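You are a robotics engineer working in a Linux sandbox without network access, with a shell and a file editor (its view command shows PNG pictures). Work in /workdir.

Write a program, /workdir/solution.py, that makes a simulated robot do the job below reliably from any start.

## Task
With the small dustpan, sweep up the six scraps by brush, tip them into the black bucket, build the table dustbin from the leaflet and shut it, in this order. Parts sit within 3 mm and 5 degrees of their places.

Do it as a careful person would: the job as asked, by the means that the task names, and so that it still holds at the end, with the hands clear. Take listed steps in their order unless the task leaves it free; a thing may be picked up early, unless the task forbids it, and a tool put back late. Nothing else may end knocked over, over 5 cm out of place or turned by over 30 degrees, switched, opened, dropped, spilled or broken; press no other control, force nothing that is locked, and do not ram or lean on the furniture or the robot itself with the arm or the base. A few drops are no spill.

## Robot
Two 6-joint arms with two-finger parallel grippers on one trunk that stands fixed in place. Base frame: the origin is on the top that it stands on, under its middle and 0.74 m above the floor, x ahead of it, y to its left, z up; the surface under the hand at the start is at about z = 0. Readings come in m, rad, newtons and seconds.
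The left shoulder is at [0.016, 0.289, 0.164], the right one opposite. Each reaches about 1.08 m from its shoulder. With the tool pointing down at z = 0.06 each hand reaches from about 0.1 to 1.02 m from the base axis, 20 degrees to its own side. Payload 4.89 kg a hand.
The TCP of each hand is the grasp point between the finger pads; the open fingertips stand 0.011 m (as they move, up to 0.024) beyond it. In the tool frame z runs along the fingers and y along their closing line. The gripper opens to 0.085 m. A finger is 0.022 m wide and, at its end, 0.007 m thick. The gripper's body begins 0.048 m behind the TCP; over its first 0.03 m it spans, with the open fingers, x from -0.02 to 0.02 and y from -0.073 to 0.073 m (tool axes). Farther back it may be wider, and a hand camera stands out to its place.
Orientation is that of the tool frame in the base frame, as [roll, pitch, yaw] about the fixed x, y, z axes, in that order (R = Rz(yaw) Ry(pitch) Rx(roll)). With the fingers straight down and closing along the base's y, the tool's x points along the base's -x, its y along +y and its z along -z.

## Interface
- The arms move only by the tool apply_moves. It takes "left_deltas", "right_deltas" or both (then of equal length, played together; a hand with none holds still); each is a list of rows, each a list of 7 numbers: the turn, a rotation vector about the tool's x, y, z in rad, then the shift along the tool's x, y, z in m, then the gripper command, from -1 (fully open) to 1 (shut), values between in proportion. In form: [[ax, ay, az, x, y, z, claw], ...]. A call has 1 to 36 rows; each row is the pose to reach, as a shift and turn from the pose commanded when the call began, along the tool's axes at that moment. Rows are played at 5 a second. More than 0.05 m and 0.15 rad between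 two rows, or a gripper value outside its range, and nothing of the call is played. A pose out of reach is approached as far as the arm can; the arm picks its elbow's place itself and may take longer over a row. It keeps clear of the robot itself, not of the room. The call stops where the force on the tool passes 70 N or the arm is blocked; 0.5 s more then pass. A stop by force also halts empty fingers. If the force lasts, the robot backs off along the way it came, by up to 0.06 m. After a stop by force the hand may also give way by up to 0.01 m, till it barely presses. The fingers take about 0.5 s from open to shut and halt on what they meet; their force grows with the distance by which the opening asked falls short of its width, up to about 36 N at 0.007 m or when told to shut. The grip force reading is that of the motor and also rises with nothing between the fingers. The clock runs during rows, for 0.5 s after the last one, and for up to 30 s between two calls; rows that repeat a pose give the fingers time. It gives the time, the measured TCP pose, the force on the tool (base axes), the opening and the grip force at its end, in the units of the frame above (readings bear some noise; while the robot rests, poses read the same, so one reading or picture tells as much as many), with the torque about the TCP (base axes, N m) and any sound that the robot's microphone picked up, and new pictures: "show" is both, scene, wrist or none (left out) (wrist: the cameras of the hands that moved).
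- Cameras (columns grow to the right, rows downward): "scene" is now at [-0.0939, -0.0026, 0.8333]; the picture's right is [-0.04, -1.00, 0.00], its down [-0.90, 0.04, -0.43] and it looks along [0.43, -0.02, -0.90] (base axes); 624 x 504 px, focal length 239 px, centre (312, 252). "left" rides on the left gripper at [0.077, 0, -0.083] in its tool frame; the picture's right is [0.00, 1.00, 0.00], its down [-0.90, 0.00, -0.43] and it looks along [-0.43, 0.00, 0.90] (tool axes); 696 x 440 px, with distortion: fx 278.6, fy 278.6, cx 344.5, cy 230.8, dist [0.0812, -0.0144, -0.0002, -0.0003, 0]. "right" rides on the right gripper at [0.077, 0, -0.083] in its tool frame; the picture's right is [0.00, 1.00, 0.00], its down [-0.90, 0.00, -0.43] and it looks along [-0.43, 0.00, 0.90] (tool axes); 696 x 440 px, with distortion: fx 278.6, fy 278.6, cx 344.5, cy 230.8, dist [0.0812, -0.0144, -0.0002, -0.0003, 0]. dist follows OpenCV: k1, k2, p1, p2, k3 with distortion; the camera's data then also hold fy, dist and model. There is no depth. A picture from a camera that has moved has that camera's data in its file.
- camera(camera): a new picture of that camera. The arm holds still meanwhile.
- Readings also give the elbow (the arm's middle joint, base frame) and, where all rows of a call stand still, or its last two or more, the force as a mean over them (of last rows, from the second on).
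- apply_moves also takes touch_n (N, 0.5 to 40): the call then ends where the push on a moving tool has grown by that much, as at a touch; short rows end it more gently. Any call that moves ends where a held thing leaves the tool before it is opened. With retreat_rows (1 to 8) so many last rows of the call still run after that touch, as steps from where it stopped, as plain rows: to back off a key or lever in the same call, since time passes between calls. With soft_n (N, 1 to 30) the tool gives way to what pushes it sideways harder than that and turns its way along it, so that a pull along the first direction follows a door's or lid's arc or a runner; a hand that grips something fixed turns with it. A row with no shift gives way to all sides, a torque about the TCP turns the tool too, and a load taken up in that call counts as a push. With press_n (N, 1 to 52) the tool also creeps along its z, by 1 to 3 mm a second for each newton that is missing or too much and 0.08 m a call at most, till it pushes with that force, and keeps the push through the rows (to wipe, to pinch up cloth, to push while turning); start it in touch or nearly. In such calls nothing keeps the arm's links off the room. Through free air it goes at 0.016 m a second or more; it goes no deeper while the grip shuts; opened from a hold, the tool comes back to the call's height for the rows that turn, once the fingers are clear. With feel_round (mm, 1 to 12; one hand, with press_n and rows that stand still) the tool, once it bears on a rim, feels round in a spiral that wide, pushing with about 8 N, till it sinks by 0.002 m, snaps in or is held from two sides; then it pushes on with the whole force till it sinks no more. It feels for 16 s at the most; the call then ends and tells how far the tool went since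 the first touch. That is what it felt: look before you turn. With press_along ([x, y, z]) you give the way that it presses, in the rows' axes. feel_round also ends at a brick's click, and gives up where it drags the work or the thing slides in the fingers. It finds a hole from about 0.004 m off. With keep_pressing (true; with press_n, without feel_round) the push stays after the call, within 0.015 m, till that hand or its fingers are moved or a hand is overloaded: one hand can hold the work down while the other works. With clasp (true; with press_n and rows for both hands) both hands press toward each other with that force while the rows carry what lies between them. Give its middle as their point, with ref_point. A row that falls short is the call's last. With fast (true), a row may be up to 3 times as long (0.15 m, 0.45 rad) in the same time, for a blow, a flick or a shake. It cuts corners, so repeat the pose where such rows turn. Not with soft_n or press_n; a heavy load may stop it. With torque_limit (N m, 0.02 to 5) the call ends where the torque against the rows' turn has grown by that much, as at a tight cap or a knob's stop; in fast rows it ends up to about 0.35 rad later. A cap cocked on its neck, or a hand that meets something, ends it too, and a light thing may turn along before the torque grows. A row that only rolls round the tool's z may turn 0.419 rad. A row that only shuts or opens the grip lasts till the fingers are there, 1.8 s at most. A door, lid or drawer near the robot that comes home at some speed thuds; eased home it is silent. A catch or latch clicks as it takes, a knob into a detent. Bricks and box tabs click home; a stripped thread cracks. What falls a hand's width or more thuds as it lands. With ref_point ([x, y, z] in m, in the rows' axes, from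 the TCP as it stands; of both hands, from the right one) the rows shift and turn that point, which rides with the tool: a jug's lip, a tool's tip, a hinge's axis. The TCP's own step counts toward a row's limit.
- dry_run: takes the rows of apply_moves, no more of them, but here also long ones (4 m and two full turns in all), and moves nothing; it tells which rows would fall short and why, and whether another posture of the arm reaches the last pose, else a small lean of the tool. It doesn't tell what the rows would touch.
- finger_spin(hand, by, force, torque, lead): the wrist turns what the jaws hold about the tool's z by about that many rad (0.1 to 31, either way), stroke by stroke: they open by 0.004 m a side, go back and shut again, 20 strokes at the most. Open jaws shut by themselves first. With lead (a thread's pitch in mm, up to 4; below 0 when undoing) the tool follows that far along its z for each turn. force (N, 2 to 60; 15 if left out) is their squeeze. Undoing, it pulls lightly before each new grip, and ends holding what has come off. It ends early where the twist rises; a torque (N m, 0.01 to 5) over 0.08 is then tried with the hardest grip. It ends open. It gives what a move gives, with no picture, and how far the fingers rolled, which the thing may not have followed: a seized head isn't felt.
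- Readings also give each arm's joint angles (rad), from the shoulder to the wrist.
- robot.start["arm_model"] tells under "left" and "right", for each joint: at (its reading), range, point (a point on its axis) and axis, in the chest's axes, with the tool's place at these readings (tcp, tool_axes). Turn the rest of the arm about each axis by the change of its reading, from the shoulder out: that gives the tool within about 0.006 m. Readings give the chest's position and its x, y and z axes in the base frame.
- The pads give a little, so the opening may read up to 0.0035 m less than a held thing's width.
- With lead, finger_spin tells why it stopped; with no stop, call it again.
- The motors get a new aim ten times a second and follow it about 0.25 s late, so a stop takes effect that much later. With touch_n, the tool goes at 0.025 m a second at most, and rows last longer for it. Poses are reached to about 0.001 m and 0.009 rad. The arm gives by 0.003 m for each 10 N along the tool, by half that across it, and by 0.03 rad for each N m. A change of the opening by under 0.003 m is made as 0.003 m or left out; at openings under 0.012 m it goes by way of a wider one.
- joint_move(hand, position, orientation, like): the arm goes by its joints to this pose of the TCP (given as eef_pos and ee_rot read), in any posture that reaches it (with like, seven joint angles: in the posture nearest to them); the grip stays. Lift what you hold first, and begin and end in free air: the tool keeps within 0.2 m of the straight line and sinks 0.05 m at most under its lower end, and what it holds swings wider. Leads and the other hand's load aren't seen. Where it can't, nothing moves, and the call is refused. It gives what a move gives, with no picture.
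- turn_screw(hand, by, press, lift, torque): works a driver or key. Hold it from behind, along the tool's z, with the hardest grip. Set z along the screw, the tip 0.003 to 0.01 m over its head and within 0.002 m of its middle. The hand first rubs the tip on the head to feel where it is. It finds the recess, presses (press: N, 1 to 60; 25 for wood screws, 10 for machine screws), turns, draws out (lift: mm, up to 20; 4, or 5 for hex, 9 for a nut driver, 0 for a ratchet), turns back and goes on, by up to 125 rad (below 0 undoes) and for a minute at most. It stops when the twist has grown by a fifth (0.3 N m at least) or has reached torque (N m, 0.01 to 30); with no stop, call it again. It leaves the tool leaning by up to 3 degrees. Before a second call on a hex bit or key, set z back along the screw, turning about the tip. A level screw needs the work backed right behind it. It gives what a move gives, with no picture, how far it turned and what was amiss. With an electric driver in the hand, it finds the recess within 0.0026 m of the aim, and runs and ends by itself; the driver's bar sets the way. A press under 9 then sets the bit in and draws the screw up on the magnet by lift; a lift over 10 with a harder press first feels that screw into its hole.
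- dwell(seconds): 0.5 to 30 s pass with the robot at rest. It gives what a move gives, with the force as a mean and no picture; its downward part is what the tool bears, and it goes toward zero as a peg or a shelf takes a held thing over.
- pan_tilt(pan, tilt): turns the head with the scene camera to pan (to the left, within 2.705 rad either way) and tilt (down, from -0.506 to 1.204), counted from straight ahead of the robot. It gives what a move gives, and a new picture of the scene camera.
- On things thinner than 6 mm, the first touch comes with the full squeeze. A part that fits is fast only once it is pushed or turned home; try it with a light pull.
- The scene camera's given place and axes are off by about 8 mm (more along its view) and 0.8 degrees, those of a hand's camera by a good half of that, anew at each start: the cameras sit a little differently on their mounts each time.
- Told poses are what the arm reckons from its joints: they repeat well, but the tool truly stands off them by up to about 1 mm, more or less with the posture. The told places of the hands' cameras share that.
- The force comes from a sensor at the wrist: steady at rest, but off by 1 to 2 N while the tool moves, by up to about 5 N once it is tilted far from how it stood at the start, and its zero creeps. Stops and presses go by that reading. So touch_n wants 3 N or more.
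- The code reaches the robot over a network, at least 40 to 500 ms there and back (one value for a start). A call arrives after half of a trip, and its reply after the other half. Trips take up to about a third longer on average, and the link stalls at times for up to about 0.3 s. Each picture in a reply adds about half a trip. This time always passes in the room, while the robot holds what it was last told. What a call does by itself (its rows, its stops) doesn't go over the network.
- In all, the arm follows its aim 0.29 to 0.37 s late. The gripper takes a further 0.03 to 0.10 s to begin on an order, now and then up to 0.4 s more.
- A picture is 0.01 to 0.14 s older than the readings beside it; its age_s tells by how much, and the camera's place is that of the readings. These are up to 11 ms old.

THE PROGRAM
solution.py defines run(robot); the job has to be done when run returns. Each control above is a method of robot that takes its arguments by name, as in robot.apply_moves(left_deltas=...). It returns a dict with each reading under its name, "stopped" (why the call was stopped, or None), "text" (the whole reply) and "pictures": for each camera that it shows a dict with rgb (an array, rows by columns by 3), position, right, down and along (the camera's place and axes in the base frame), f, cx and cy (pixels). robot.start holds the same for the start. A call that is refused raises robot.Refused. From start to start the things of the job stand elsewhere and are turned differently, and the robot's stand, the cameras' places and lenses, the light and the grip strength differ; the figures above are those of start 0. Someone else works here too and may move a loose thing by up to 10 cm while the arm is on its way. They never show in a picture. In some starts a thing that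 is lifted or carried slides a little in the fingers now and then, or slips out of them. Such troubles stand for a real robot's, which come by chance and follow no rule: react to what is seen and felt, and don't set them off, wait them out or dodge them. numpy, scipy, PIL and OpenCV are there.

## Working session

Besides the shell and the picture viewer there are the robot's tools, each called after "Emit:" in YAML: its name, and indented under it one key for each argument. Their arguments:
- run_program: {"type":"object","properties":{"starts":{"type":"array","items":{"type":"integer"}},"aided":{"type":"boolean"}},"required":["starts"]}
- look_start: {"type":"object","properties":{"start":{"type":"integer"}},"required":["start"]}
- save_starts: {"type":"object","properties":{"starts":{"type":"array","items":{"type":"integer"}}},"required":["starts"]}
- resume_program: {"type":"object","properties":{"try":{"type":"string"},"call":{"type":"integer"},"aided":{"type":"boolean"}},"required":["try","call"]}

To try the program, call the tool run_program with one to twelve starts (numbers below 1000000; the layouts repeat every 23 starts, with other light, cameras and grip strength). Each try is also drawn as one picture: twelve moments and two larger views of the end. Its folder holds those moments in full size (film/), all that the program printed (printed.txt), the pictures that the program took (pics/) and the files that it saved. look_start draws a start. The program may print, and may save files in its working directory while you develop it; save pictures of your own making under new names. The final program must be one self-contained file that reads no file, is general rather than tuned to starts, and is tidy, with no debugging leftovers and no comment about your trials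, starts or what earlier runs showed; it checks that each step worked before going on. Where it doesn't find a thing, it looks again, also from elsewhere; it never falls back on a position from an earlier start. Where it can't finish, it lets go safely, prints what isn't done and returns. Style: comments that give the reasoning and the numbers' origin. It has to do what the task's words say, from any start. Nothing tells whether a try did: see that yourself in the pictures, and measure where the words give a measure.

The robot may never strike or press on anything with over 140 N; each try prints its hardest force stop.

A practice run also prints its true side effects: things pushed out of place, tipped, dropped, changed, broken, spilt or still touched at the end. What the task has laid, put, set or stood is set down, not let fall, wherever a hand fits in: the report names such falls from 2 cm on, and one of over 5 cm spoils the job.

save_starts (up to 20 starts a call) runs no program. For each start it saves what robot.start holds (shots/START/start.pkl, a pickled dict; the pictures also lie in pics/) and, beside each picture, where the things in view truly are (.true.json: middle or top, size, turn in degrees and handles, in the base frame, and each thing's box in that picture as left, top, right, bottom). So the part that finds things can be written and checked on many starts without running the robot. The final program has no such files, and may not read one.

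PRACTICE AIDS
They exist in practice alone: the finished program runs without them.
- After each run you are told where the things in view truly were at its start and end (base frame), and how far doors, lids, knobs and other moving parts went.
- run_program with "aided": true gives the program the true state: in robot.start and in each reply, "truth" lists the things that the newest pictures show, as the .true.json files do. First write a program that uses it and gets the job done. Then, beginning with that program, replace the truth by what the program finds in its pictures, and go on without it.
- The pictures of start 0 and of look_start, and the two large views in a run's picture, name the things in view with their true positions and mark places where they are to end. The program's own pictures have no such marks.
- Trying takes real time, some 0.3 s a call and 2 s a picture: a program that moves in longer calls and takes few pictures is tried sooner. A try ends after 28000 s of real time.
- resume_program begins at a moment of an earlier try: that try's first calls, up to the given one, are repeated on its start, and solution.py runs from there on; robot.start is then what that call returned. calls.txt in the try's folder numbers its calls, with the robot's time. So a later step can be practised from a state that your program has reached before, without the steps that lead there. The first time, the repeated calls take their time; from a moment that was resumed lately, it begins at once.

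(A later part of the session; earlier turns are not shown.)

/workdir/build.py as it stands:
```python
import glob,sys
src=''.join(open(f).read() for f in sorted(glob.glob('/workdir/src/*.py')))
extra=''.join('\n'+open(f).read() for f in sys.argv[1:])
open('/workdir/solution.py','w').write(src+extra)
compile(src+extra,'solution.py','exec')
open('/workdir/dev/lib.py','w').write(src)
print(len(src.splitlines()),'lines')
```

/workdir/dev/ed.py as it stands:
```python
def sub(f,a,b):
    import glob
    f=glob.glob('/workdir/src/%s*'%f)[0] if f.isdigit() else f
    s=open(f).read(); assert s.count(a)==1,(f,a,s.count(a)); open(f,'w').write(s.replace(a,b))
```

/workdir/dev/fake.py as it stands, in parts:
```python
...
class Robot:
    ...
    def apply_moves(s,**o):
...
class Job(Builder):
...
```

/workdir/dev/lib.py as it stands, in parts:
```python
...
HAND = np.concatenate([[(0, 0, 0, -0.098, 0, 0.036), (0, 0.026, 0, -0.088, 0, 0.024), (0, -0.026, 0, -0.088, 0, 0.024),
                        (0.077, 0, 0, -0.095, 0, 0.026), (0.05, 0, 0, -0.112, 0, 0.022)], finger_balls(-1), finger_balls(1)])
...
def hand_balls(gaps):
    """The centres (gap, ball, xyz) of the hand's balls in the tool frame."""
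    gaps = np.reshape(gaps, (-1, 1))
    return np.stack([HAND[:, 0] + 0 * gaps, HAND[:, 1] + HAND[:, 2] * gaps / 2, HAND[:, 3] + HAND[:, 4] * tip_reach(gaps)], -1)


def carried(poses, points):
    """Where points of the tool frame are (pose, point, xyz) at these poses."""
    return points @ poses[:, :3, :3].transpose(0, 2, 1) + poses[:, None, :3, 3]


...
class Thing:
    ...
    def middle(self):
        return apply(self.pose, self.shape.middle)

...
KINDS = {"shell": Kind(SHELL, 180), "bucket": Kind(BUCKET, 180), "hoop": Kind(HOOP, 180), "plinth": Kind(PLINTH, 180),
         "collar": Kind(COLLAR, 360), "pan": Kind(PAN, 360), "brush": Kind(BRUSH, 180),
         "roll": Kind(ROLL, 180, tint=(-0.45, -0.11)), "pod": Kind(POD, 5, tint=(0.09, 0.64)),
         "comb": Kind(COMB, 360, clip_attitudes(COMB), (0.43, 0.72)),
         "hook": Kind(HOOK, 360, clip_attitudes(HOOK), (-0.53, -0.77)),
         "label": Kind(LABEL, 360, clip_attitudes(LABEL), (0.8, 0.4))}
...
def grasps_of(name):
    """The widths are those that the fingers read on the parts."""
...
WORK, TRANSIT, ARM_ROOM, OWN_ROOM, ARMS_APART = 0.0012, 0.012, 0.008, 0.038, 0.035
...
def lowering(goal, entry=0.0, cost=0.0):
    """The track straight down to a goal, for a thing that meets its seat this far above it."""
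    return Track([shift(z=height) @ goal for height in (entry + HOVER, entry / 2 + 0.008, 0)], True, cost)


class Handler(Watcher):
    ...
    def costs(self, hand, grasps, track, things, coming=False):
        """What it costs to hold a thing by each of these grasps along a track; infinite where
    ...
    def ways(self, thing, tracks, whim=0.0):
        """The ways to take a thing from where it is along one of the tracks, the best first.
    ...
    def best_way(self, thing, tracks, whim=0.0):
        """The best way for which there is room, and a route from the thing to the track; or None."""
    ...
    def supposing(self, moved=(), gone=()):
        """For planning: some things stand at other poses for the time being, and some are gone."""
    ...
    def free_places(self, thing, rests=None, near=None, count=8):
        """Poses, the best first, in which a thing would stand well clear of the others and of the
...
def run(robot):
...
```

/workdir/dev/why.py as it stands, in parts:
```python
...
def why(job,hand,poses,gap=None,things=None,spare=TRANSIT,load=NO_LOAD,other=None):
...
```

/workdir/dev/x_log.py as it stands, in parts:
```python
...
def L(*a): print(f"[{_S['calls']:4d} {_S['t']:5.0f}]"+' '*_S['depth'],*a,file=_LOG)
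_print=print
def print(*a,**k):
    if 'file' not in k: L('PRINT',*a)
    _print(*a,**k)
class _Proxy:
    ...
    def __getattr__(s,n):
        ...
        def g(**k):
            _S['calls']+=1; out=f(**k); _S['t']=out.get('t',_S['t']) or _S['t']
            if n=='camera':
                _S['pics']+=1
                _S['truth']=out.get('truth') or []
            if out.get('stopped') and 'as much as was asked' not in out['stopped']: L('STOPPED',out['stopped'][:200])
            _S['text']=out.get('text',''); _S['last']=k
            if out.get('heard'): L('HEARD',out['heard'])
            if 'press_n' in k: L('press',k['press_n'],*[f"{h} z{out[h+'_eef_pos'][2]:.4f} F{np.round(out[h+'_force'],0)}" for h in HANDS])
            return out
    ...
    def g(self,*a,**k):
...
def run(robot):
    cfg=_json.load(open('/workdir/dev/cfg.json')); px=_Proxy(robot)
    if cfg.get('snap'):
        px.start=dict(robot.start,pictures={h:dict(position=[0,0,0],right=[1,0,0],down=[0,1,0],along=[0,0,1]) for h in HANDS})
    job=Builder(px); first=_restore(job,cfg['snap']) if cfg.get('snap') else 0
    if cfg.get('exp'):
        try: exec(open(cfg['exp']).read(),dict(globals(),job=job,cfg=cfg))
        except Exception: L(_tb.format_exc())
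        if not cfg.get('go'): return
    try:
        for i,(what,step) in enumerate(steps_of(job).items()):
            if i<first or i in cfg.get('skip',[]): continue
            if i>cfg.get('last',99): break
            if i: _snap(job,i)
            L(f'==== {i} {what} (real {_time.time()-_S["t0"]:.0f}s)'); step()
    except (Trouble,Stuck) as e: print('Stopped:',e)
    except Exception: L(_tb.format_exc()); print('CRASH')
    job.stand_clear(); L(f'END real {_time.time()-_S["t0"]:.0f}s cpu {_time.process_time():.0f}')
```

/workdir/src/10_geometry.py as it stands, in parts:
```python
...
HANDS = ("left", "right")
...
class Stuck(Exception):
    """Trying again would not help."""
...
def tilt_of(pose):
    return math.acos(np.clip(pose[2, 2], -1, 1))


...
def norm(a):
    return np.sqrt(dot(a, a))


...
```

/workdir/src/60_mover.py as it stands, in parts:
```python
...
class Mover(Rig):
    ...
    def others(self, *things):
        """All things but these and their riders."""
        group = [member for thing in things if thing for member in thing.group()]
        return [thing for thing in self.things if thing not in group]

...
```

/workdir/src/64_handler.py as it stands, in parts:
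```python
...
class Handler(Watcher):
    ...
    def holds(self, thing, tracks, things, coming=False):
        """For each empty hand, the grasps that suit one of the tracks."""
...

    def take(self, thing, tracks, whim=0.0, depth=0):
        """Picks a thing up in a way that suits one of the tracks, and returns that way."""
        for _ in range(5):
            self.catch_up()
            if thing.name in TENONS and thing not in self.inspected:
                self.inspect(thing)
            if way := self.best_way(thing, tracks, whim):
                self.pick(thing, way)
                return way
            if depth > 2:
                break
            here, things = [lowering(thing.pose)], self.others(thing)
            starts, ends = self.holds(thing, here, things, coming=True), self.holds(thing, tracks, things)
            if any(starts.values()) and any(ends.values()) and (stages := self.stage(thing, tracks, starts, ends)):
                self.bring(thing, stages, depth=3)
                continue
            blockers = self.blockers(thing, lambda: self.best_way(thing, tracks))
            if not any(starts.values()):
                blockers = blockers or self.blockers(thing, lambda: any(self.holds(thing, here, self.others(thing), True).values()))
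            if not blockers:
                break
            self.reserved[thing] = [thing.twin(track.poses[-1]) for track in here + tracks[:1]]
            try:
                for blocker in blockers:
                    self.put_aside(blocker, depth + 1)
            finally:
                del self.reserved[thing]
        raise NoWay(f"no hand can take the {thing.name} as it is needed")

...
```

```bash
cd /workdir && echo '{}' > dev/cfg.json && cat dev/fake.py dev/all.sh dev/why.py dev/ed.py dev/lk.py dev/st.py; cat lg; ls runs | tail -20; du -sh runs; df -h . | tail -1
```

```text
import os,sys,pickle,time,traceback,types
sys.path.insert(0,'/workdir/dev')
import lib
from lib import *
from sv import world
from why import why
class Refused(Exception): pass
class Robot:
    Refused=Refused
    def __init__(s,n):
        s.start=pickle.load(open(f'/workdir/shots/{n}/start.pkl','rb')); s.r={k:v for k,v in s.start.items() if k!='pictures'}; s.width={h:0 for h in HANDS}; s.calls=0; s.rows=0
    def apply_moves(s,**o):
        s.calls+=1; r=dict(s.r,stopped=None,heard='snap' if o.get('press_n',0)>=10 else None)
        for h in HANDS:
            R=o.get(h+'_deltas')
            if not R: continue
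            assert 1<=len(R)<=36; R=np.array(R); s.rows+=len(R)
            P=np.array([nudge(np.r_[x[3:6],x[:3]]) for x in R]); Q=np.concatenate([[np.eye(4)],P]); D=inverse(Q[:-1])@Q[1:]
            if norm(D[:,:3,3]).max()>0.05 or norm(rotvec(D)).max()>0.15: raise Refused('row too long')
            p=shift(*r[h+'_eef_pos']); p[:3,:3]=Rotation.from_euler('xyz',r[h+'_ee_rot']).as_matrix(); s.path=(h,p@Q); p=p@P[-1]
            r[h+'_eef_pos']=p[:3,3]; r[h+'_ee_rot']=Rotation.from_matrix(p[:3,:3]).as_euler('xyz'); r[h+'_finger_gap']=max((1-R[-1,6])/2*FULL_GAP,s.width[h])
        s.r=r; return r
class Job(Builder):
    def __init__(s,robot,n): super().__init__(robot); s.n=n; s.pics=0; s.picks=[]; s.true=np.array(pickle.load(open(f'/workdir/dev/cal/s{n}.pkl','rb'))); s.strokes=0
    def look(s,hand): s.pics+=1; return types.SimpleNamespace(fingers=[Thing('f',None,s.pose(hand))],camera=np.eye(4))
    def take_stock(s,chart):
        s.things=world(s.n); s.table=s.named('table'); s.named('collar').riders=[s.named('lid')]
        if s.n==4: s.named('pan').put(flat(0.135,-0.635,165*DEG+math.pi)@shift(0,-0.0855))
    def follow_up(s,*a,**k): return True
    def inspect(s,t): s.look_at(t.middle(),0.17,3,(35,50)); s.inspected.append(t)
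    def find(s,t): s.missing.remove(t)
    def litter(s,*a): return list(s.true)
    def pan_is_empty(s): return True
    def pick(s,t,w):
        s.robot.width[w.hand]=0; g=s.grip
        def grip(h,gap):
            if gap==0: s.robot.width[h]=w.grasp.width
            return g(h,gap)
        s.grip=grip
        try: super().pick(t,w)
        finally: del s.grip
        s.picks.append(f'{t.name}:{w.hand[0]}{round(lean_of(s.pose(w.hand))/DEG)}/{round(lean_of(w.track.poses[-1]@w.grasp.pose)/DEG)}')
    def stage(s,thing,tracks,starts,ends):
        r=super().stage(thing,tracks,starts,ends)
        if os.environ.get('DBG'): print('  stage',thing.name,thing.middle().round(2),{h:(len(starts[h]),len(ends[h])) for h in HANDS},'->',[(round(float(t.cost),1),t.poses[-1][:2,3].round(2).tolist()) for t in r])
        return r
    def blockers(s,thing,test):
        r=super().blockers(thing,test)
        if os.environ.get('DBG'): print('  blockers',thing.name,[t.name for t in r])
        return r
    def let_go(s,h,g): s.robot.width[h]=0; super().let_go(h,g)
    def send(s,steps,**o):
        st=super().send(steps,**o); h,P=s.robot.path
        if len(steps)==1 and apart(P[0],P[-1])[0]>0.001:
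            Q=lines(P,0.015); ts=[t for t in s.others(s.load[h]) if t.name!='scrap']; f=sys._getframe(1); fs=[]
            while f: fs.append(f.f_code.co_name); f=f.f_back
            if 'run_legs' in fs:
                S=s.slack(h,Q,s.gap(h),ts,0,s.load_points(h),s.balls(OTHER[h])[0])
                if S[:,:-7].min()<-0.006 or S[:,-7:].min()<-0.012: print('  HIT',h,fs[3:7],why(s,h,Q,s.gap(h),ts,0,s.load_points(h),s.balls(OTHER[h])[0])[:150])
        if s.load[h] and s.load[h].name=='brush' and len(s.true):
            B=P@s.hold[h]
            if B[:,2,3].max()<0.008 and apart(B[0],B[-1])[0]>0.02:
                B=lines(B,0.003); sg=np.sign((B[-1,:3,3]-B[0,:3,3])@B[len(B)//2,:3,1]); s.strokes+=1
                rows=np.array([(b[0,3],b[1,3],yaw_of(b)+(sg<0)*math.pi) for b in B])
                s.true=np.c_[brushed(s.true[None,:,:2],rows[None])[0],np.zeros(len(s.true))]
                L=apply(inverse(s.named('pan').pose),s.true); s.true=s.true[~((L[:,1]>0.01)&(np.abs(L[:,0])<0.055))]
        return st
import os
_steps=lib.steps_of
def steps_of(job):
    S=list(_steps(job).items()); part=os.environ.get('PART','')
    return dict(S[:2] if part=='s' else S[:1]+[('x',lambda:setattr(job,'things',job.others(*job.scraps())))]+S[2:] if part=='b' else S)
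lib.steps_of=steps_of
_p=print
lib.print=lambda t:_p(t.split(' Not done')[0])
lib.blot_on=lambda *a:0
lib.mount_error=lambda v:np.eye(4); lib.Chart=lambda *a:None
lib.fit=lambda t,*a,**k:(1-abs(tilt_of(t.pose)),100)
if __name__=='__main__':
  for n in map(int,sys.argv[1:]):
    t0=time.time(); r=Robot(n); J=[]; lib.Builder=lambda robot:(J.append(Job(robot,n)),J[0])[1]
    print(f'--- {n}',flush=True)
    try: lib.run(r)
    except Exception: traceback.print_exc(limit=-3,file=sys.stdout)
    j=J[0]; pickle.dump([(t.name,t.pose) for t in j.things],open(f'/workdir/dev/out/e{n}.pkl','wb')); p=j.named('plinth').pose
    print(f'{time.time()-t0:.0f}s calls {r.calls} rows {r.rows} pics {j.pics} strokes {j.strokes} site {p[0,3]:.2f} {p[1,3]:.2f} {yaw_of(p)/DEG:.0f}',*j.picks,flush=True)
#!/bin/bash
export OMP_NUM_THREADS=1 OPENBLAS_NUM_THREADS=1; cd /workdir/dev; mkdir -p out
echo ${@:-$(seq 0 22)} | tr ' ' '\n' | xargs -P2 -I{} sh -c 'timeout 500 python3 fake.py {} > out/{}.txt 2>&1'
for n in ${@:-$(seq 0 22)}; do cat out/$n.txt; done | cut -c1-420
from lib import *
def why(job,hand,poses,gap=None,things=None,spare=TRANSIT,load=NO_LOAD,other=None):
    things=job.others(job.load[hand]) if things is None else things; gap=job.gap(hand) if gap is None else gap
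    S=job.slack(hand,poses,gap,things,spare,load,other); nh=len(HAND)
    names=[f'arm{i+4}' for i in range(43)]+[f'hand{i}' for i in range(nh)]+['load']*len(load)+['joints','own','forearm','wrist','loadarm','mast','other']
    B=figure(hand,poses,gap,load)[:,4:]; out=[]
    for i,r in enumerate(S):
        if r.min()<0:
            c=r.argmin(); t=''
            if c<B.shape[1]: t=min(things,key=lambda t:t.distance(B[i,c:c+1,:3])[0]).name if things else ''
            if names[c]=='joints': q=joints(hand,poses[i:i+1])[0][0]; t=str(int(np.minimum(q-JOINT_LOW,JOINT_HIGH-q).argmin())+1)
            out.append(f'{i}:{names[c]}/{t}{r.min()*1000:.0f}')
    return f'n={len(poses)} '+' '.join(out[::1+len(out)//6])
def sub(f,a,b):
    import glob
    f=glob.glob('/workdir/src/%s*'%f)[0] if f.isdigit() else f
    s=open(f).read(); assert s.count(a)==1,(f,a,s.count(a)); open(f,'w').write(s.replace(a,b))
import sys,glob,json,pickle; sys.path.insert(0,'/workdir/dev')
from lib import *
SH={'leaflet':LEAFLET,'table':TABLE,'lid':LID,'scrap':SCRAP}
TN={'bin plinth':'plinth','bin shell':'shell','black bucket':'bucket','liner hoop':'hoop','lid collar':'collar','small dustpan':'pan','hand brush':'brush','small bag roll':'roll','charcoal pod':'pod','brush comb':'comb','brush hook':'hook','label clip':'label'}
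def looks(run):
    run=sorted(glob.glob('/workdir/runs/%s*'%run))[-1]; out=[]
    with open(run+'/looks.pkl','rb') as f:
        while True:
            try: out.append(pickle.load(f))
            except EOFError: break
    F=[f for f in sorted(glob.glob(run+'/pics/*.png'),key=lambda f:int(f.split('/')[-1].split('_')[0])) if not f.split('/')[-1].startswith('000')]
    for d,f in zip(out[::-1],F[::-1]): d['file']=f
    return {d['pic']:d for d in out}
def view_of(d):
    p=json.load(open(d['file'][:-3]+'json')); p['rgb']=cv2.imread(d['file'])[...,::-1].copy()
    v=View(p,d['camera'],Thing('f',gripper_shape(d['gap']),d['fingers']),d['body'])
    T=[Thing(n,SH[n] if n in SH else KINDS[n].shape,p.copy()) for n,p,_ in d['things']]
    for t,(_,_,r) in zip(T,d['things']): t.riders=[T[i] for i in r]
    return v,T
def true_mid(d,t):
    c=[x for x in d['truth'] if TN.get(x['name'])==t.name]
    return min(c,key=lambda x:norm(np.array(x['centre'])-t.middle())) if c else None
def draw(v,things,centre,half=110,zoom=3,gamma=0.6,others=()):
    im=cv2.resize((255*(v.rgb[...,::-1]/255.)**gamma).astype('u1'),None,fx=zoom,fy=zoom,interpolation=cv2.INTER_CUBIC)
    for t,c in things:
        pts,_=v.edges([t],[x for x,_ in things if x.name!=t.name]+[o for o in others if o.name!='table'])
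        for u in (v.pixels(pts)+0.5)*zoom-0.5: cv2.circle(im,tuple(np.rint(u).astype(int)),1,c,-1)
    u=(v.pixels(centre)*zoom).astype(int); H=half*zoom; im=cv2.copyMakeBorder(im,H,H,H,H,cv2.BORDER_CONSTANT)
    return im[u[1]:u[1]+2*H,u[0]:u[0]+2*H]
# a Builder in the state of a recorded look
from lk import *
import fake
def state(run,pic,snap=None):
    LK=looks(run); d=LK[pic]; v,T=view_of(d); r=fake.Robot(0); j=Builder(r); j.things=T; j.table=j.named('table')
    for t in j.named('plinth').group()*bool(j.named('plinth').riders): t.loose=False
    for h in HANDS:
        p=next((LK[k]['fingers'] for k in sorted(LK,reverse=True) if k<=pic and LK[k]['hand']==h and k==pic),WAITING[h])
        r.r[h+'_eef_pos']=p[:3,3]; r.r[h+'_ee_rot']=Rotation.from_matrix(p[:3,:3]).as_euler('xyz')
    j.reading=r.r; return j,v,d
#!/bin/bash
cat /workdir/runs/${1:-$(ls /workdir/runs | tail -1)}/log.txt | sed 's/stopped in row.*tool got/TOUCH/; s/true-mid/T/; s/  */ /g' | grep -v -E "feel .* False|\] grip " | cut -c1-${W:-170}
030_start5
031_start5
032_start5
033_start5
034_start5
035_start5
036_start5
037_start5
038_start5
039_start5
040_start5
041_start5
042_start5
043_start5
044_start5
045_start5
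046_start0
046_start1
046_start2
047_start1
1.3G	runs
/dev/vda        252G  2.8G   79G   4% /
```

```bash
cd /workdir && export OMP_NUM_THREADS=1 && python3 - <<'E'
import sys; sys.path.insert(0,'dev')
from ed import sub
sub('dev/why.py',"'mast','other']","'mast','trunk','barred','other']")
sub('dev/fake.py',"S[:,:-7].min()<-0.006 or S[:,-7:].min()<-0.012","S[:,:-9].min()<-0.006 or S[:,-9:].min()<-0.012")
sub('dev/fake.py',"    def apply_moves(s,**o):","    def dry_run(s,**o): return dict(text='')\n    def apply_moves(s,**o):")
sub('dev/x_log.py',"            _S['calls']+=1; out=f(**k);","            if _S['t']>_S.get('cap',1e9): _S['cap']=1e9; raise Stuck('TIME CAP')\n            _S['calls']+=1; out=f(**k)\n            if n=='dry_run':\n                if 'would' in out['text']: L('DRY',out['text'][:230].replace('\\n',' '))\n                return out\n            pass;")
sub('dev/x_log.py',"px=_Proxy(robot)\n","px=_Proxy(robot)\n    if robot.start['t']>0: cfg=cfg.get('resume',cfg)\n    _S['cap']=robot.start['t']+cfg.get('cap',2600)\n")
sub('dev/x_log.py',"cpu {_time.process_time():.0f}')","cpu {_time.process_time():.0f} rss {__import__(\"resource\").getrusage(0).ru_maxrss//1000}')")
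sub('dev/x_log.py',"    if 'file' not in k: L('PRINT',*a)\n    _print(*a,**k)","    if 'file' not in k: L('PRINT',*a)\n    if 'file' in k or not str(a[0]).startswith('Trouble'): _print(*a,**k)")
E
python3 build.py dev/x_log.py && time dev/all.sh 0 3 4 7 2>&1 | cut -c1-330; W=200 ./lg 046_start0 | grep -n -E "stroke|scraps pic|fu pan" | head -40
```

```text
2462 lines
--- 0
Trouble: the label is not seen in the fingers as it was gripped.
Trouble: the label is not seen in the fingers as it was gripped.
Trouble: the label is not seen in the fingers as it was gripped.
Trouble: the label is not seen in the fingers as it was gripped.
Trouble: the label is not seen in the fingers as it was gripped.
Trouble: the label is not seen in the fingers as it was gripped.
Trouble: the label is not seen in the fingers as it was gripped.
Trouble: the label is not seen in the fingers as it was gripped.
Trouble: the label is not seen in the fingers as it was gripped.
Trouble: the label is not seen in the fingers as it was gripped.
Trouble: the label is not seen in the fingers as it was gripped.
Trouble: the label is not seen in the fingers as it was gripped.
Trouble: the label is not seen in the fingers as it was gripped.
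Trouble: the label is not seen in the fingers as it was gripped.
Trouble: the label is not seen in the fingers as it was gripped.
Trouble: the label is not seen in the fingers as it was gripped.
Trouble: the label is not seen in the fingers as it was gripped.
Trouble: the label is not seen in the fingers as it was gripped.
Trouble: the label is not seen in the fingers as it was gripped.
Trouble: the label is not seen in the fingers as it was gripped.
Trouble: the label is not seen in the fingers as it was gripped.
Trouble: the label is not seen in the fingers as it was gripped.
Trouble: the label is not seen in the fingers as it was gripped.
Trouble: the label is not seen in the fingers as it was gripped.
Trouble: the label is not seen in the fingers as it was gripped.
Trouble: the label is not seen in the fingers as it was gripped.
Trouble: the label is not seen in the fingers as it was gripped.
Trouble: the label is not seen in the fingers as it was gripped.
Trouble: the label is not seen in the fingers as it was gripped.
Trouble: the label is not seen in the fingers as it was gripped.
Stopped: the label is not seen in the fingers as it was gripped.
254s calls 828 rows 8844 pics 254 strokes 4 site 0.24 0.00 -90 pan:l0/0 bucket:r3/3 brush:r15/15 pan:r45/27 pan:l0/0 pan:l0/0 brush:r15/15 pan:r30/42 pan:l0/0 plinth:r0/0 roll:r0/0 roll:l0/0 pod:l0/0 shell:l0/0 bucket:r3/3 hoop:l0/0 collar:l0/0 hook:r15/15 comb:r12/15
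--- 3
Trouble: no hand can take the label as it is needed.
Trouble: no hand can take the label as it is needed.
Stopped: no hand can take the label as it is needed.
80s calls 370 rows 3835 pics 101 strokes 4 site 0.26 -0.04 -110 pan:r15/15 bucket:r3/3 brush:r14/15 pan:r30/42 plinth:r0/0 roll:r15/15 roll:l0/0 pod:r1/0 shell:l0/0 bucket:r3/3 hoop:l0/0 collar:l0/0 hook:l13/15 comb:r15/15
--- 4
Trouble: the label is not seen in the fingers as it was gripped.
Trouble: the label is not seen in the fingers as it was gripped.
Trouble: the label is not seen in the fingers as it was gripped.
Trouble: the label is not seen in the fingers as it was gripped.
Trouble: the label is not seen in the fingers as it was gripped.
Trouble: the label is not seen in the fingers as it was gripped.
Trouble: the label is not seen in the fingers as it was gripped.
Trouble: the label is not seen in the fingers as it was gripped.
Trouble: the label is not seen in the fingers as it was gripped.
Trouble: the label is not seen in the fingers as it was gripped.
Trouble: the label is not seen in the fingers as it was gripped.
Trouble: the label is not seen in the fingers as it was gripped.
Trouble: the label is not seen in the fingers as it was gripped.
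Trouble: the label is not seen in the fingers as it was gripped.
Trouble: the label is not seen in the fingers as it was gripped.
Trouble: the label is not seen in the fingers as it was gripped.
Trouble: the label is not seen in the fingers as it was gripped.
Trouble: the label is not seen in the fingers as it was gripped.
Trouble: the label is not seen in the fingers as it was gripped.
Trouble: the label is not seen in the fingers as it was gripped.
Trouble: the label is not seen in the fingers as it was gripped.
Trouble: the label is not seen in the fingers as it was gripped.
Trouble: the label is not seen in the fingers as it was gripped.
Trouble: the label is not seen in the fingers as it was gripped.
Trouble: the label is not seen in the fingers as it was gripped.
Trouble: the label is not seen in the fingers as it was gripped.
Trouble: the label is not seen in the fingers as it was gripped.
Trouble: the label is not seen in the fingers as it was gripped.
Trouble: the label is not seen in the fingers as it was gripped.
Trouble: the label is not seen in the fingers as it was gripped.
Stopped: the label is not seen in the fingers as it was gripped.
230s calls 556 rows 5381 pics 183 strokes 3 site 0.47 -0.60 64 plinth:r15/15 pan:r0/0 bucket:l3/3 brush:r44/45 pan:l15/57 pan:r0/0
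--- 7
Trouble: no hand can take the label as it is needed.
Trouble: no hand can take the label as it is needed.
Stopped: no hand can take the label as it is needed.
103s calls 401 rows 3973 pics 108 strokes 2 site 0.24 -0.10 -90 plinth:r0/0 roll:r15/15 pan:r15/15 bucket:l3/3 brush:r14/15 pan:l30/42 pan:r15/15 plinth:r0/0 roll:r0/0 roll:r0/0 pod:l0/0 shell:r0/0 bucket:l3/3 hoop:r0/0 collar:l0/0 hook:r0/0 comb:l15/15
16:[ 52 125] scraps pic 15 [(212, -249), (196, -177), (330, -209), (258, -197), (280, -253), (294, -149)]
21:[ 58 162] fu pan pic16 0.54/321 d[ 0.9 -2.2 0. ] 0.3deg (302.6 -489.9 0.0 y37 t0.0) | T [-1. 1. 0.] y37.0 t0
33:[ 103 289] fu pan pic22 0.55/319 d[-0.7 0.5 0. ] 0.2deg (302.2 -489.3 0.0 y37 t0.0) | T [1. 0. 0.] y37.0 t0
45:[ 147 413] fu pan pic28 0.54/316 d[ 0.4 -1.2 0. ] 0.2deg (304.6 -491.1 0.0 y38 t0.0) | T [-0. 2. 0.] y37.0 t0
57:[ 191 543] fu pan pic34 0.54/319 d[ 0.9 -1.4 0. ] 0.2deg (305.7 -492.9 0.0 y38 t0.0) | T [-0. 2. 0.] y38.0 t0
69:[ 235 668] fu pan pic40 0.55/319 d[-0.4 0. 0. ] 0.1deg (305.5 -494.2 -0.0 y38 t0.0) | T [1. 0. 0.] y38.0 t0
86:[ 287 822] fu pan pic48 0.52/319 d[-0.5 -0.3 0. ] 0.2deg (306.1 -495.5 -0.0 y38 t0.0) | T [ 1. -0. 0.] y38.0 t0
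97:[ 329 943] fu pan pic53 0.56/209 d[-1.3 2.4 0. ] 0.3deg (305.4 -494.2 -0.0 y38 t0.0) | T [ 1. -3. 0.] y38.0 t0
104:[ 349 988] fu pan pic57 0.67/232 d[-0.4 0.2 0. ] 0.1deg (361.0 -485.7 -0.0 y33 t0.0) | T [ 1. -0. 0.] y33.0 t0
109:[ 364 1015] fu pan pic60 0.62/231 d[ 1.7 -0.5 0. ] 0.5deg (132.4 -188.3 -0.0 y74 t0.0) | T [ 1. -0. 0.] y74.0 t0
122:[ 406 1121] fu pan pic68 0.58/584 d[ 0.8 -0.6 0. ] 0.0deg (133.2 -188.9 -0.0 y74 t0.0) | T [0. 0. 0.] y74.0 t0
123:[ 406 1121] scraps pic 68 [(-37, -94), (28, -57), (23, -123), (81, -146), (-23, -158), (31, -195)]
126:[ 417 1156] stroke True
128:[ 428 1181] fu pan pic71 NOT 0.44/550 d[0. 0. 0.] 0.0deg (133.2 -188.9 -0.0 y74 t0.0) | T [0. 1. 0.] y74.0 t0
131:[ 445 1239] scraps pic 74 [(-51, -32), (83, -146)]
132:[ 445 1239] stroke False
140:[ 464 1285] fu pan pic77 0.54/244 d[-1.1 1.6 0. ] 0.1deg (132.2 -187.3 0.0 y74 t0.0) | T [ 1. -1. 0.] y74.0 t0
153:[ 499 1372] fu pan pic84 0.55/319 d[ 1.8 -1.5 0. ] 0.0deg (135.0 -189.5 -0.0 y74 t0.0) | T [-2. 1. 0.] y74.0 t0
158:[ 504 1383] fu pan pic85 0.58/208 d[-4.1 1.9 0. ] 0.2deg (131.0 -187.3 -0.0 y75 t0.0) | T [ 3. -1. 0.] y74.0 t0
159:[ 506 1384] fu pan pic86 0.58/200 d[-0.1 -0.1 0. ] 0.1deg (130.8 -187.6 -0.0 y74 t0.0) | T [ 3. -1. 0.] y74.0 t0
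164:[ 511 1394] fu pan pic87 0.55/305 d[ 1.9 -1.3 0. ] 0.1deg (132.7 -189.1 -0.0 y74 t0.0) | T [1. 0. 0.] y74.0 t0
169:[ 516 1404] fu pan pic88 0.61/207 d[-1.9 1.3 0. ] 0.2deg (130.9 -187.6 -0.0 y75 t0.0) | T [ 3. -1. 0.] y74.0 t0
174:[ 520 1409] fu pan pic89 0.59/201 d[0.2 0.2 0. ] 0.0deg (131.1 -187.3 -0.0 y75 t0.0) | T [ 2. -1. 0.] y74.0 t0
181:[ 559 1481] scraps pic 100 [(149, -245)]
182:[ 568 1496] scraps pic 103 [(149, -245), (295, -149)]
183:[ 577 1510] scraps pic 106 [(149, -245), (295, -149)]
187:[ 581 1544] fu pan pic107 0.68/291 d[ 1.2 -0.5 0. ] 0.1deg (132.3 -187.9 -0.0 y74 t0.0) | T [ 1. -1. 0.] y74.0 t0
192:[ 597 1574] fu pan pic110 0.66/291 d[-0.7 -0.1 0. ] 0.0deg (182.1 -254.2 -0.0 y-105 t0.0) | T [-1. 0. 0.] y-105.0 t0
197:[ 617 1619] fu pan pic114 0.47/648 d[-1.6 -0.6 0. ] 0.0deg (180.5 -254.8 -0.0 y-105 t0.0) | T [1. 1. 0.] y-105.0 t0
198:[ 617 1619] scraps pic 114 [(-132, 83), (-1, -31)]
201:[ 628 1649] stroke True
202:[ 635 1669] fu pan pic117 0.46/628 d[-0.3 -0. 0. ] 0.2deg (180.2 -255.1 -0.0 y-105 t0.0) | T [1. 1. 0.] y-105.0 t0
203:[ 635 1669] scraps pic 117 [(-132, 84)]
204:[ 635 1669] stroke False
212:[ 650 1701] fu pan pic120 0.57/331 d[2.5 0.7 0. ] 0.1deg (182.7 -254.2 -0.0 y-105 t0.0) | T [-1. 0. 0.] y-105.0 t0
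224:[ 686 1796] fu pan pic127 0.58/293 d[-2. 0.7 0. ] 0.3deg (182.8 -254.9 0.0 y-105 t0.0) | T [-2. 0. 0.] y-105.0 t0
229:[ 702 1829] fu pan pic130 0.50/293 d[ 1.8 -3.1 0. ] 0.4deg (304.7 -492.7 0.0 y37 t0.0) | T [-1. 1. 0.] y37.0 t0
232:[ 740 1912] scraps pic 141 [(295, -149)]
233:[ 750 1930] scraps pic 144 [(295, -149)]
237:[ 757 1967] fu pan pic145 0.54/319 d[-1.6 1.5 0. ] 0.1deg (303.0 -491.3 0.0 y37 t0.0) | T [ 1. -0. 0.] y37.0 t0
real	5m59.081s
user	10m39.463s
sys	0m2.219s
```

```bash
cd /workdir && export OMP_NUM_THREADS=1 && python3 - <<'E'
import sys; sys.path.insert(0,'dev')
from ed import sub
sub('dev/fake.py',"(1-abs(tilt_of(t.pose)),100)","(1-abs(tilt_of(t.pose))*(t.name=='lid'),100)")
E
sed -i 's/for n in ${@:-$(seq 0 22)}; do cat out\/$n.txt; done/for n in ${@:-$(seq 0 22)}; do uniq out\/$n.txt; done/' dev/all.sh; time PART=b DBG=1 dev/all.sh 3 7 2>&1 | cut -c1-330; free -m
```

```text
--- 3
  stage label [ 0.37 -0.15  0.01] {'left': (56, 36), 'right': (154, 28)} -> []
  blockers label []
Trouble: no hand can take the label as it is needed.
  stage label [ 0.37 -0.15  0.01] {'left': (56, 36), 'right': (154, 28)} -> []
  blockers label []
Trouble: no hand can take the label as it is needed.
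Stopped: no hand can take the label as it is needed.
37s calls 248 rows 2401 pics 64 strokes 0 site 0.26 -0.04 -110 plinth:r0/0 roll:l15/15 roll:l0/0 pod:r1/0 shell:l0/0 bucket:l3/3 hoop:l0/0 collar:l0/0 hook:l13/15 comb:r15/15
--- 7
  stage label [ 0.47 -0.24  0.01] {'left': (96, 28), 'right': (157, 36)} -> []
  blockers label []
Trouble: no hand can take the label as it is needed.
  stage label [ 0.47 -0.24  0.01] {'left': (96, 28), 'right': (157, 36)} -> []
  blockers label []
Trouble: no hand can take the label as it is needed.
Stopped: no hand can take the label as it is needed.
38s calls 244 rows 2389 pics 64 strokes 0 site 0.24 -0.10 -90 plinth:r0/0 roll:r0/0 roll:r0/0 pod:l0/0 shell:r0/0 bucket:l3/3 hoop:r0/0 collar:l0/0 hook:r0/0 comb:l15/15
               total        used        free      shared  buff/cache   available
Mem:            3984         362        3541          13         306        3621
Swap:              0           0           0
real	0m38.647s
user	1m15.175s
sys	0m0.636s
```

```bash
cd /workdir/dev && export OMP_NUM_THREADS=1 && cat > d1.py <<'E'
import sys,os; os.environ['PART']='b'
from fake import *
import fake
n=int(sys.argv[1])
def stage(s,thing,tracks,starts,ends):
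    print('label',np.round(thing.pose,2).tolist()); things=s.others(thing)
    for h in HANDS: print(h,'starts',collections.Counter((round(g.width*1000)) for g in starts[h]),'ends',collections.Counter((round(g.width*1000),tuple(np.round(g.pose[:3,2],1).tolist())) for g in ends[h]))
    R=KINDS['label'].rests; print([np.round(r[2,:3],2).tolist() for r in R])
    st=collections.Counter()
    for pose in s.free_places(thing,R,near=np.array([0.33,0.3*thing.middle()[1],0]),count=5):
        tr=lowering(pose); k=int(np.argmax([r[2,:3]@pose[2,:3] for r in R]))
        p=min(s.costs(h,starts[h],tr,things).min(initial=np.inf) for h in HANDS); t=min(s.costs(h,ends[h],tr,things,True).min(initial=np.inf) for h in HANDS)
        b=None
        if np.isfinite(p+t):
            with s.supposing([(thing,pose)]): b=(bool(s.best_way(thing,tracks)),len(s.ways(thing,tracks))>0)
        st[k,bool(np.isfinite(p)),bool(np.isfinite(t)),b]+=1
    print(sorted(st.items(),key=str)); sys.exit()
Job.stage=stage
r=Robot(n); lib.Builder=lambda robot:Job(robot,n); lib.run(r)
E
(python3 d1.py 3 > o3 2>&1 & python3 d1.py 7 > o7 2>&1; wait); cat o3 o7 | cut -c1-900
```

```text
label [[0.0, -0.99, 0.11, 0.37], [0.0, 0.11, 0.99, -0.16], [-1.0, 0.0, 0.0, 0.01], [0.0, 0.0, 0.0, 1.0]]
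left starts Counter({22: 38, 30: 18}) ends Counter({(42, (0.0, 0.0, -1.0)): 8, (42, (-0.3, 0.0, -1.0)): 8, (42, (-0.5, 0.0, -0.9)): 8, (42, (0.3, 0.0, -1.0)): 8, (42, (0.5, 0.0, -0.9)): 4})
right starts Counter({30: 90, 22: 64}) ends Counter({(42, (0.0, 0.0, -1.0)): 8, (42, (-0.3, 0.0, -1.0)): 8, (42, (0.3, 0.0, -1.0)): 8, (42, (0.5, 0.0, -0.9)): 4})
[[-0.0, 0.0, -1.0], [1.0, 0.0, 0.0], [0.0, 0.0, 1.0], [-1.0, 0.0, 0.0], [0.0, -1.0, 0.0], [0.0, 1.0, 0.0]]
[((0, False, False, None), 18), ((0, True, False, None), 22), ((1, False, False, None), 31), ((1, False, True, None), 9), ((2, False, True, None), 40), ((3, True, False, None), 40), ((4, False, False, None), 30), ((4, True, False, None), 10), ((5, False, False, None), 40)]
label [[0.0, -0.99, 0.12, 0.47], [0.0, 0.12, 0.99, -0.25], [-1.0, 0.0, 0.0, 0.01], [0.0, 0.0, 0.0, 1.0]]
left starts Counter({30: 78, 22: 18}) ends Counter({(42, (0.0, 0.0, -1.0)): 8, (42, (-0.3, 0.0, -1.0)): 8, (42, (0.3, 0.0, -1.0)): 8, (42, (0.5, 0.0, -0.9)): 4})
right starts Counter({30: 101, 22: 56}) ends Counter({(42, (0.0, 0.0, -1.0)): 8, (42, (-0.3, 0.0, -1.0)): 8, (42, (-0.5, 0.0, -0.9)): 8, (42, (0.3, 0.0, -1.0)): 8, (42, (0.5, 0.0, -0.9)): 4})
[[-0.0, 0.0, -1.0], [1.0, 0.0, 0.0], [0.0, 0.0, 1.0], [-1.0, 0.0, 0.0], [0.0, -1.0, 0.0], [0.0, 1.0, 0.0]]
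[((0, False, False, None), 29), ((0, True, False, None), 11), ((1, False, False, None), 33), ((1, False, True, None), 7), ((2, False, True, None), 40), ((3, True, False, None), 40), ((4, False, False, None), 40), ((5, False, False, None), 39), ((5, True, False, None), 1)]
```

```bash
cd /workdir/dev && export OMP_NUM_THREADS=1 && W=170 ../lg 042_start5 | grep -A22 "==== 11" | cut -c1-150; cat > d2.py <<'E'
from lib import *
G=grasps_of('label')
ang=lambda g:round(math.degrees(math.atan2(g.pose[0,2],-g.pose[2,2])))
for k in (3,2,1,0):
    rest=KINDS['label'].rests[k]; ok=collections.Counter()
    for g in G:
        if round(g.width*1000) in (30,42):
            for gap in (g.opening,):
                B=carried((rest@g.pose)[None],hand_balls(gap))[0]
                rough=np.minimum(HAND[:,5]-HAND[:,5].min(),0.003)
                if (B[:,2]-HAND[:,5]-WORK-rough).min()>0: ok[round(g.width*1000),ang(g)]+=1
    print(k,sorted(ok.items()))
E
python3 d2.py
```

```text
3 [((30, 15), 1), ((30, 30), 4), ((30, 45), 14), ((30, 60), 18), ((30, 75), 24), ((30, 90), 30), ((30, 105), 24), ((30, 120), 20), ((30, 135), 16), ((30, 150), 4), ((30, 165), 1), ((42, 90), 2)]
2 [((30, 15), 2), ((30, 30), 8), ((30, 45), 10), ((30, 60), 5), ((30, 75), 6), ((42, -60), 2), ((42, -45), 6), ((42, -30), 8), ((42, -15), 8), ((42, 0), 8), ((42, 15), 8), ((42, 30), 8), ((42, 45), 6), ((42, 60), 2)]
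1 [((42, -165), 4), ((42, -150), 4), ((42, -135), 8), ((42, -120), 8), ((42, -105), 8), ((42, -90), 8), ((42, -75), 8), ((42, -60), 8), ((42, -45), 8), ((42, -30), 4), ((42, -15), 4)]
0 [((30, 105), 6), ((30, 120), 6), ((30, 135), 12), ((30, 150), 8), ((30, 165), 2), ((42, -180), 8), ((42, -165), 8), ((42, -150), 4), ((42, -135), 4), ((42, 135), 4), ((42, 150), 4), ((42, 165), 8)]
```

```bash
cd /workdir/dev && export OMP_NUM_THREADS=1 && python3 - <<'E'
s=open('d1.py').read()
s=s.replace("    R=KINDS","""    ang=lambda g:round(math.degrees(math.atan2(g.pose[0,2],-g.pose[2,2])))
    for h in HANDS: print(h,sorted(collections.Counter(ang(g) for g in starts[h] if round(g.width*1000)==30).items()))
    gs=[g for g in starts['right'] if round(g.width*1000)==30 and ang(g) in (30,45,60)]
    for pose in s.free_places(thing,KINDS['label'].rests[2:3],near=np.array([0.33,0.3*thing.middle()[1],0]),count=1)[:3]:
        print(np.round(pose[:3,3],3),len(gs),why(s,'right',np.array([pose@g.pose for g in gs]),0.037,things,WORK))
    sys.exit()
    R=KINDS""")
open('d1b.py','w').write(s)
E
(python3 d1b.py 3 > o3 2>&1 & python3 d1b.py 7 > o7 2>&1; wait); cat o3 o7 | grep -v starts| cut -c1-400
```

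```text
label [[0.0, -0.99, 0.11, 0.37], [0.0, 0.11, 0.99, -0.16], [-1.0, 0.0, 0.0, 0.01], [0.0, 0.0, 0.0, 1.0]]
left [(120, 18)]
right [(90, 30), (105, 24), (120, 18), (135, 16), (150, 2)]
Traceback (most recent call last):
  File "/workdir/dev/d1b.py", line 25, in <module>
    r=Robot(n); lib.Builder=lambda robot:Job(robot,n); lib.run(r)
                                                       ~~~~~~~^^^
  File "/workdir/dev/lib.py", line 2458, in run
    step()
    ~~~~^^
  File "/workdir/dev/lib.py", line 2410, in fit_clip
    self.seat(self.named(name), [shift(z=CLIP_FOOT + UNCLICKED) @ TENONS[name]], 0.015, (0.0015, 0.004))
    ~~~~~~~~~^^^^^^^^^^^^^^^^^^^^^^^^^^^^^^^^^^^^^^^^^^^^^^^^^^^^^^^^^^^^^^^^^^^^^^^^^^^^^^^^^^^^^^^^^^^
  File "/workdir/dev/lib.py", line 2335, in seat
    self.persist(once)
    ~~~~~~~~~~~~^^^^^^
  File "/workdir/dev/lib.py", line 1856, in persist
    return step(0.25 * attempt)
  File "/workdir/dev/lib.py", line 2324, in once
    way = self.take(thing, tracks, whim)
  File "/workdir/dev/lib.py", line 1699, in take
  File "/workdir/dev/d1b.py", line 12, in stage
    print(np.round(pose[:3,3],3),len(gs),why(s,'right',np.array([pose@g.pose for g in gs]),0.037,things,WORK))
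                                         ~~~^^^^^^^^^^^^^^^^^^^^^^^^^^^^^^^^^^^^^^^^^^^^^^^^^^^^^^^^^^^^^^^^^
  File "/workdir/dev/why.py", line 4, in why
    S=job.slack(hand,poses,gap,things,spare,load,other); nh=len(HAND)
  File "/workdir/dev/lib.py", line 1171, in slack
    balls = figure(hand, poses, gaps, load)
  File "/workdir/dev/lib.py", line 216, in figure
    arm, radii = arm_balls(hand, poses, joints(hand, poses)[0])
                                        ~~~~~~^^^^^^^^^^^^^
  File "/workdir/dev/lib.py", line 144, in joints
    x, z = poses[:, :3, 0] * MIRROR[hand], poses[:, :3, 2] * MIRROR[hand]
           ~~~~~^^^^^^^^^^
IndexError: too many indices for array: array is 1-dimensional, but 3 were indexed
label [[0.0, -0.99, 0.12, 0.47], [0.0, 0.12, 0.99, -0.25], [-1.0, 0.0, 0.0, 0.01], [0.0, 0.0, 0.0, 1.0]]
left [(75, 24), (90, 30), (105, 24)]
right [(75, 24), (90, 30), (105, 24), (120, 15), (135, 8)]
Traceback (most recent call last):
  File "/workdir/dev/d1b.py", line 25, in <module>
    r=Robot(n); lib.Builder=lambda robot:Job(robot,n); lib.run(r)
                                                       ~~~~~~~^^^
  File "/workdir/dev/lib.py", line 2458, in run
    step()
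    ~~~~^^
  File "/workdir/dev/lib.py", line 2410, in fit_clip
    self.seat(self.named(name), [shift(z=CLIP_FOOT + UNCLICKED) @ TENONS[name]], 0.015, (0.0015, 0.004))
    ~~~~~~~~~^^^^^^^^^^^^^^^^^^^^^^^^^^^^^^^^^^^^^^^^^^^^^^^^^^^^^^^^^^^^^^^^^^^^^^^^^^^^^^^^^^^^^^^^^^^
  File "/workdir/dev/lib.py", line 2335, in seat
    self.persist(once)
    ~~~~~~~~~~~~^^^^^^
  File "/workdir/dev/lib.py", line 1856, in persist
    return step(0.25 * attempt)
  File "/workdir/dev/lib.py", line 2324, in once
    way = self.take(thing, tracks, whim)
  File "/workdir/dev/lib.py", line 1699, in take
  File "/workdir/dev/d1b.py", line 12, in stage
    print(np.round(pose[:3,3],3),len(gs),why(s,'right',np.array([pose@g.pose for g in gs]),0.037,things,WORK))
                                         ~~~^^^^^^^^^^^^^^^^^^^^^^^^^^^^^^^^^^^^^^^^^^^^^^^^^^^^^^^^^^^^^^^^^
  File "/workdir/dev/why.py", line 4, in why
    S=job.slack(hand,poses,gap,things,spare,load,other); nh=len(HAND)
  File "/workdir/dev/lib.py", line 1171, in slack
    balls = figure(hand, poses, gaps, load)
  File "/workdir/dev/lib.py", line 216, in figure
    arm, radii = arm_balls(hand, poses, joints(hand, poses)[0])
                                        ~~~~~~^^^^^^^^^^^^^
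  File "/workdir/dev/lib.py", line 144, in joints
    x, z = poses[:, :3, 0] * MIRROR[hand], poses[:, :3, 2] * MIRROR[hand]
           ~~~~~^^^^^^^^^^
IndexError: too many indices for array: array is 1-dimensional, but 3 were indexed
```

```bash
cd /workdir && export OMP_NUM_THREADS=1 && python3 - <<'E'
import sys; sys.path.insert(0,'dev')
from ed import sub
s=open('src/64_handler.py').read()
a=s.index('    def stage('); b=s.index('    def take(')
s=s[:a]+'''    def stage(self, thing, tracks, starts, ends, hops=3):
        """Where to set a thing down with one of the first grasps, to take it along the tracks with one
        of the second. Failing that, places from which it can be brought to such a place."""
        things, found, onward = self.others(thing), [], []
        for pose in self.free_places(thing, KINDS[thing.name].rests, near=np.array([0.33, 0.3 * thing.middle()[1], 0]), count=5):
            track = lowering(pose)
            taking = min(self.costs(hand, ends[hand], track, things, True).min(initial=np.inf) for hand in HANDS)
            if np.isfinite(taking):
                onward.append(track._replace(cost=taking))
                putting = min(self.costs(hand, starts[hand], track, things).min(initial=np.inf) for hand in HANDS)
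                if np.isfinite(putting):
                    found.append(track._replace(cost=putting + taking + norm(pose[:2, 3] - thing.pose[:2, 3])))
            if len(found) >= 16:
                break

        def leading_on(stages, count):
            def leads_on(stage):
                with self.supposing([(thing, stage.poses[-1])]):
                    return self.best_way(thing, tracks)
            return list(itertools.islice(filter(leads_on, stages), count))

        if stages := leading_on(sorted(found, key=lambda stage: stage.cost), 4):
            return stages
        # The two best places in each attitude stand for all of them.
        attitudes = collections.defaultdict(list)
        for stage in sorted(onward, key=lambda stage: stage.cost) if hops > 1 else ():
            attitudes[tuple(stage.poses[-1][2, :3].round(1))].append(stage)
        onward = [stage for stages in attitudes.values() for stage in leading_on(stages[:8], 3)]
        return onward and self.stage(thing, onward, starts, self.holds(thing, onward, things), hops - 1)

'''+s[b:]
s=s.replace("The two best places in each attitude","The three best places in each attitude")
open('src/64_handler.py','w').write(s)
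sub('dev/fake.py',"def stage(s,thing,tracks,starts,ends):\n        r=super().stage(thing,tracks,starts,ends)","def stage(s,thing,tracks,starts,ends,*a):\n        r=super().stage(thing,tracks,starts,ends,*a)")
E
python3 build.py dev/x_log.py; time PART=b dev/all.sh 2>&1 | sed 's/ rows.*site/ /; s/plinth:.*collar/../' | paste -s -d' ' | sed 's/--- /\n/g' | cut -c1-250
```

```text
2472 lines
Still running in the background as job /tmp/bash_jobs.1000/39f507348c74 (pid 8261).
```

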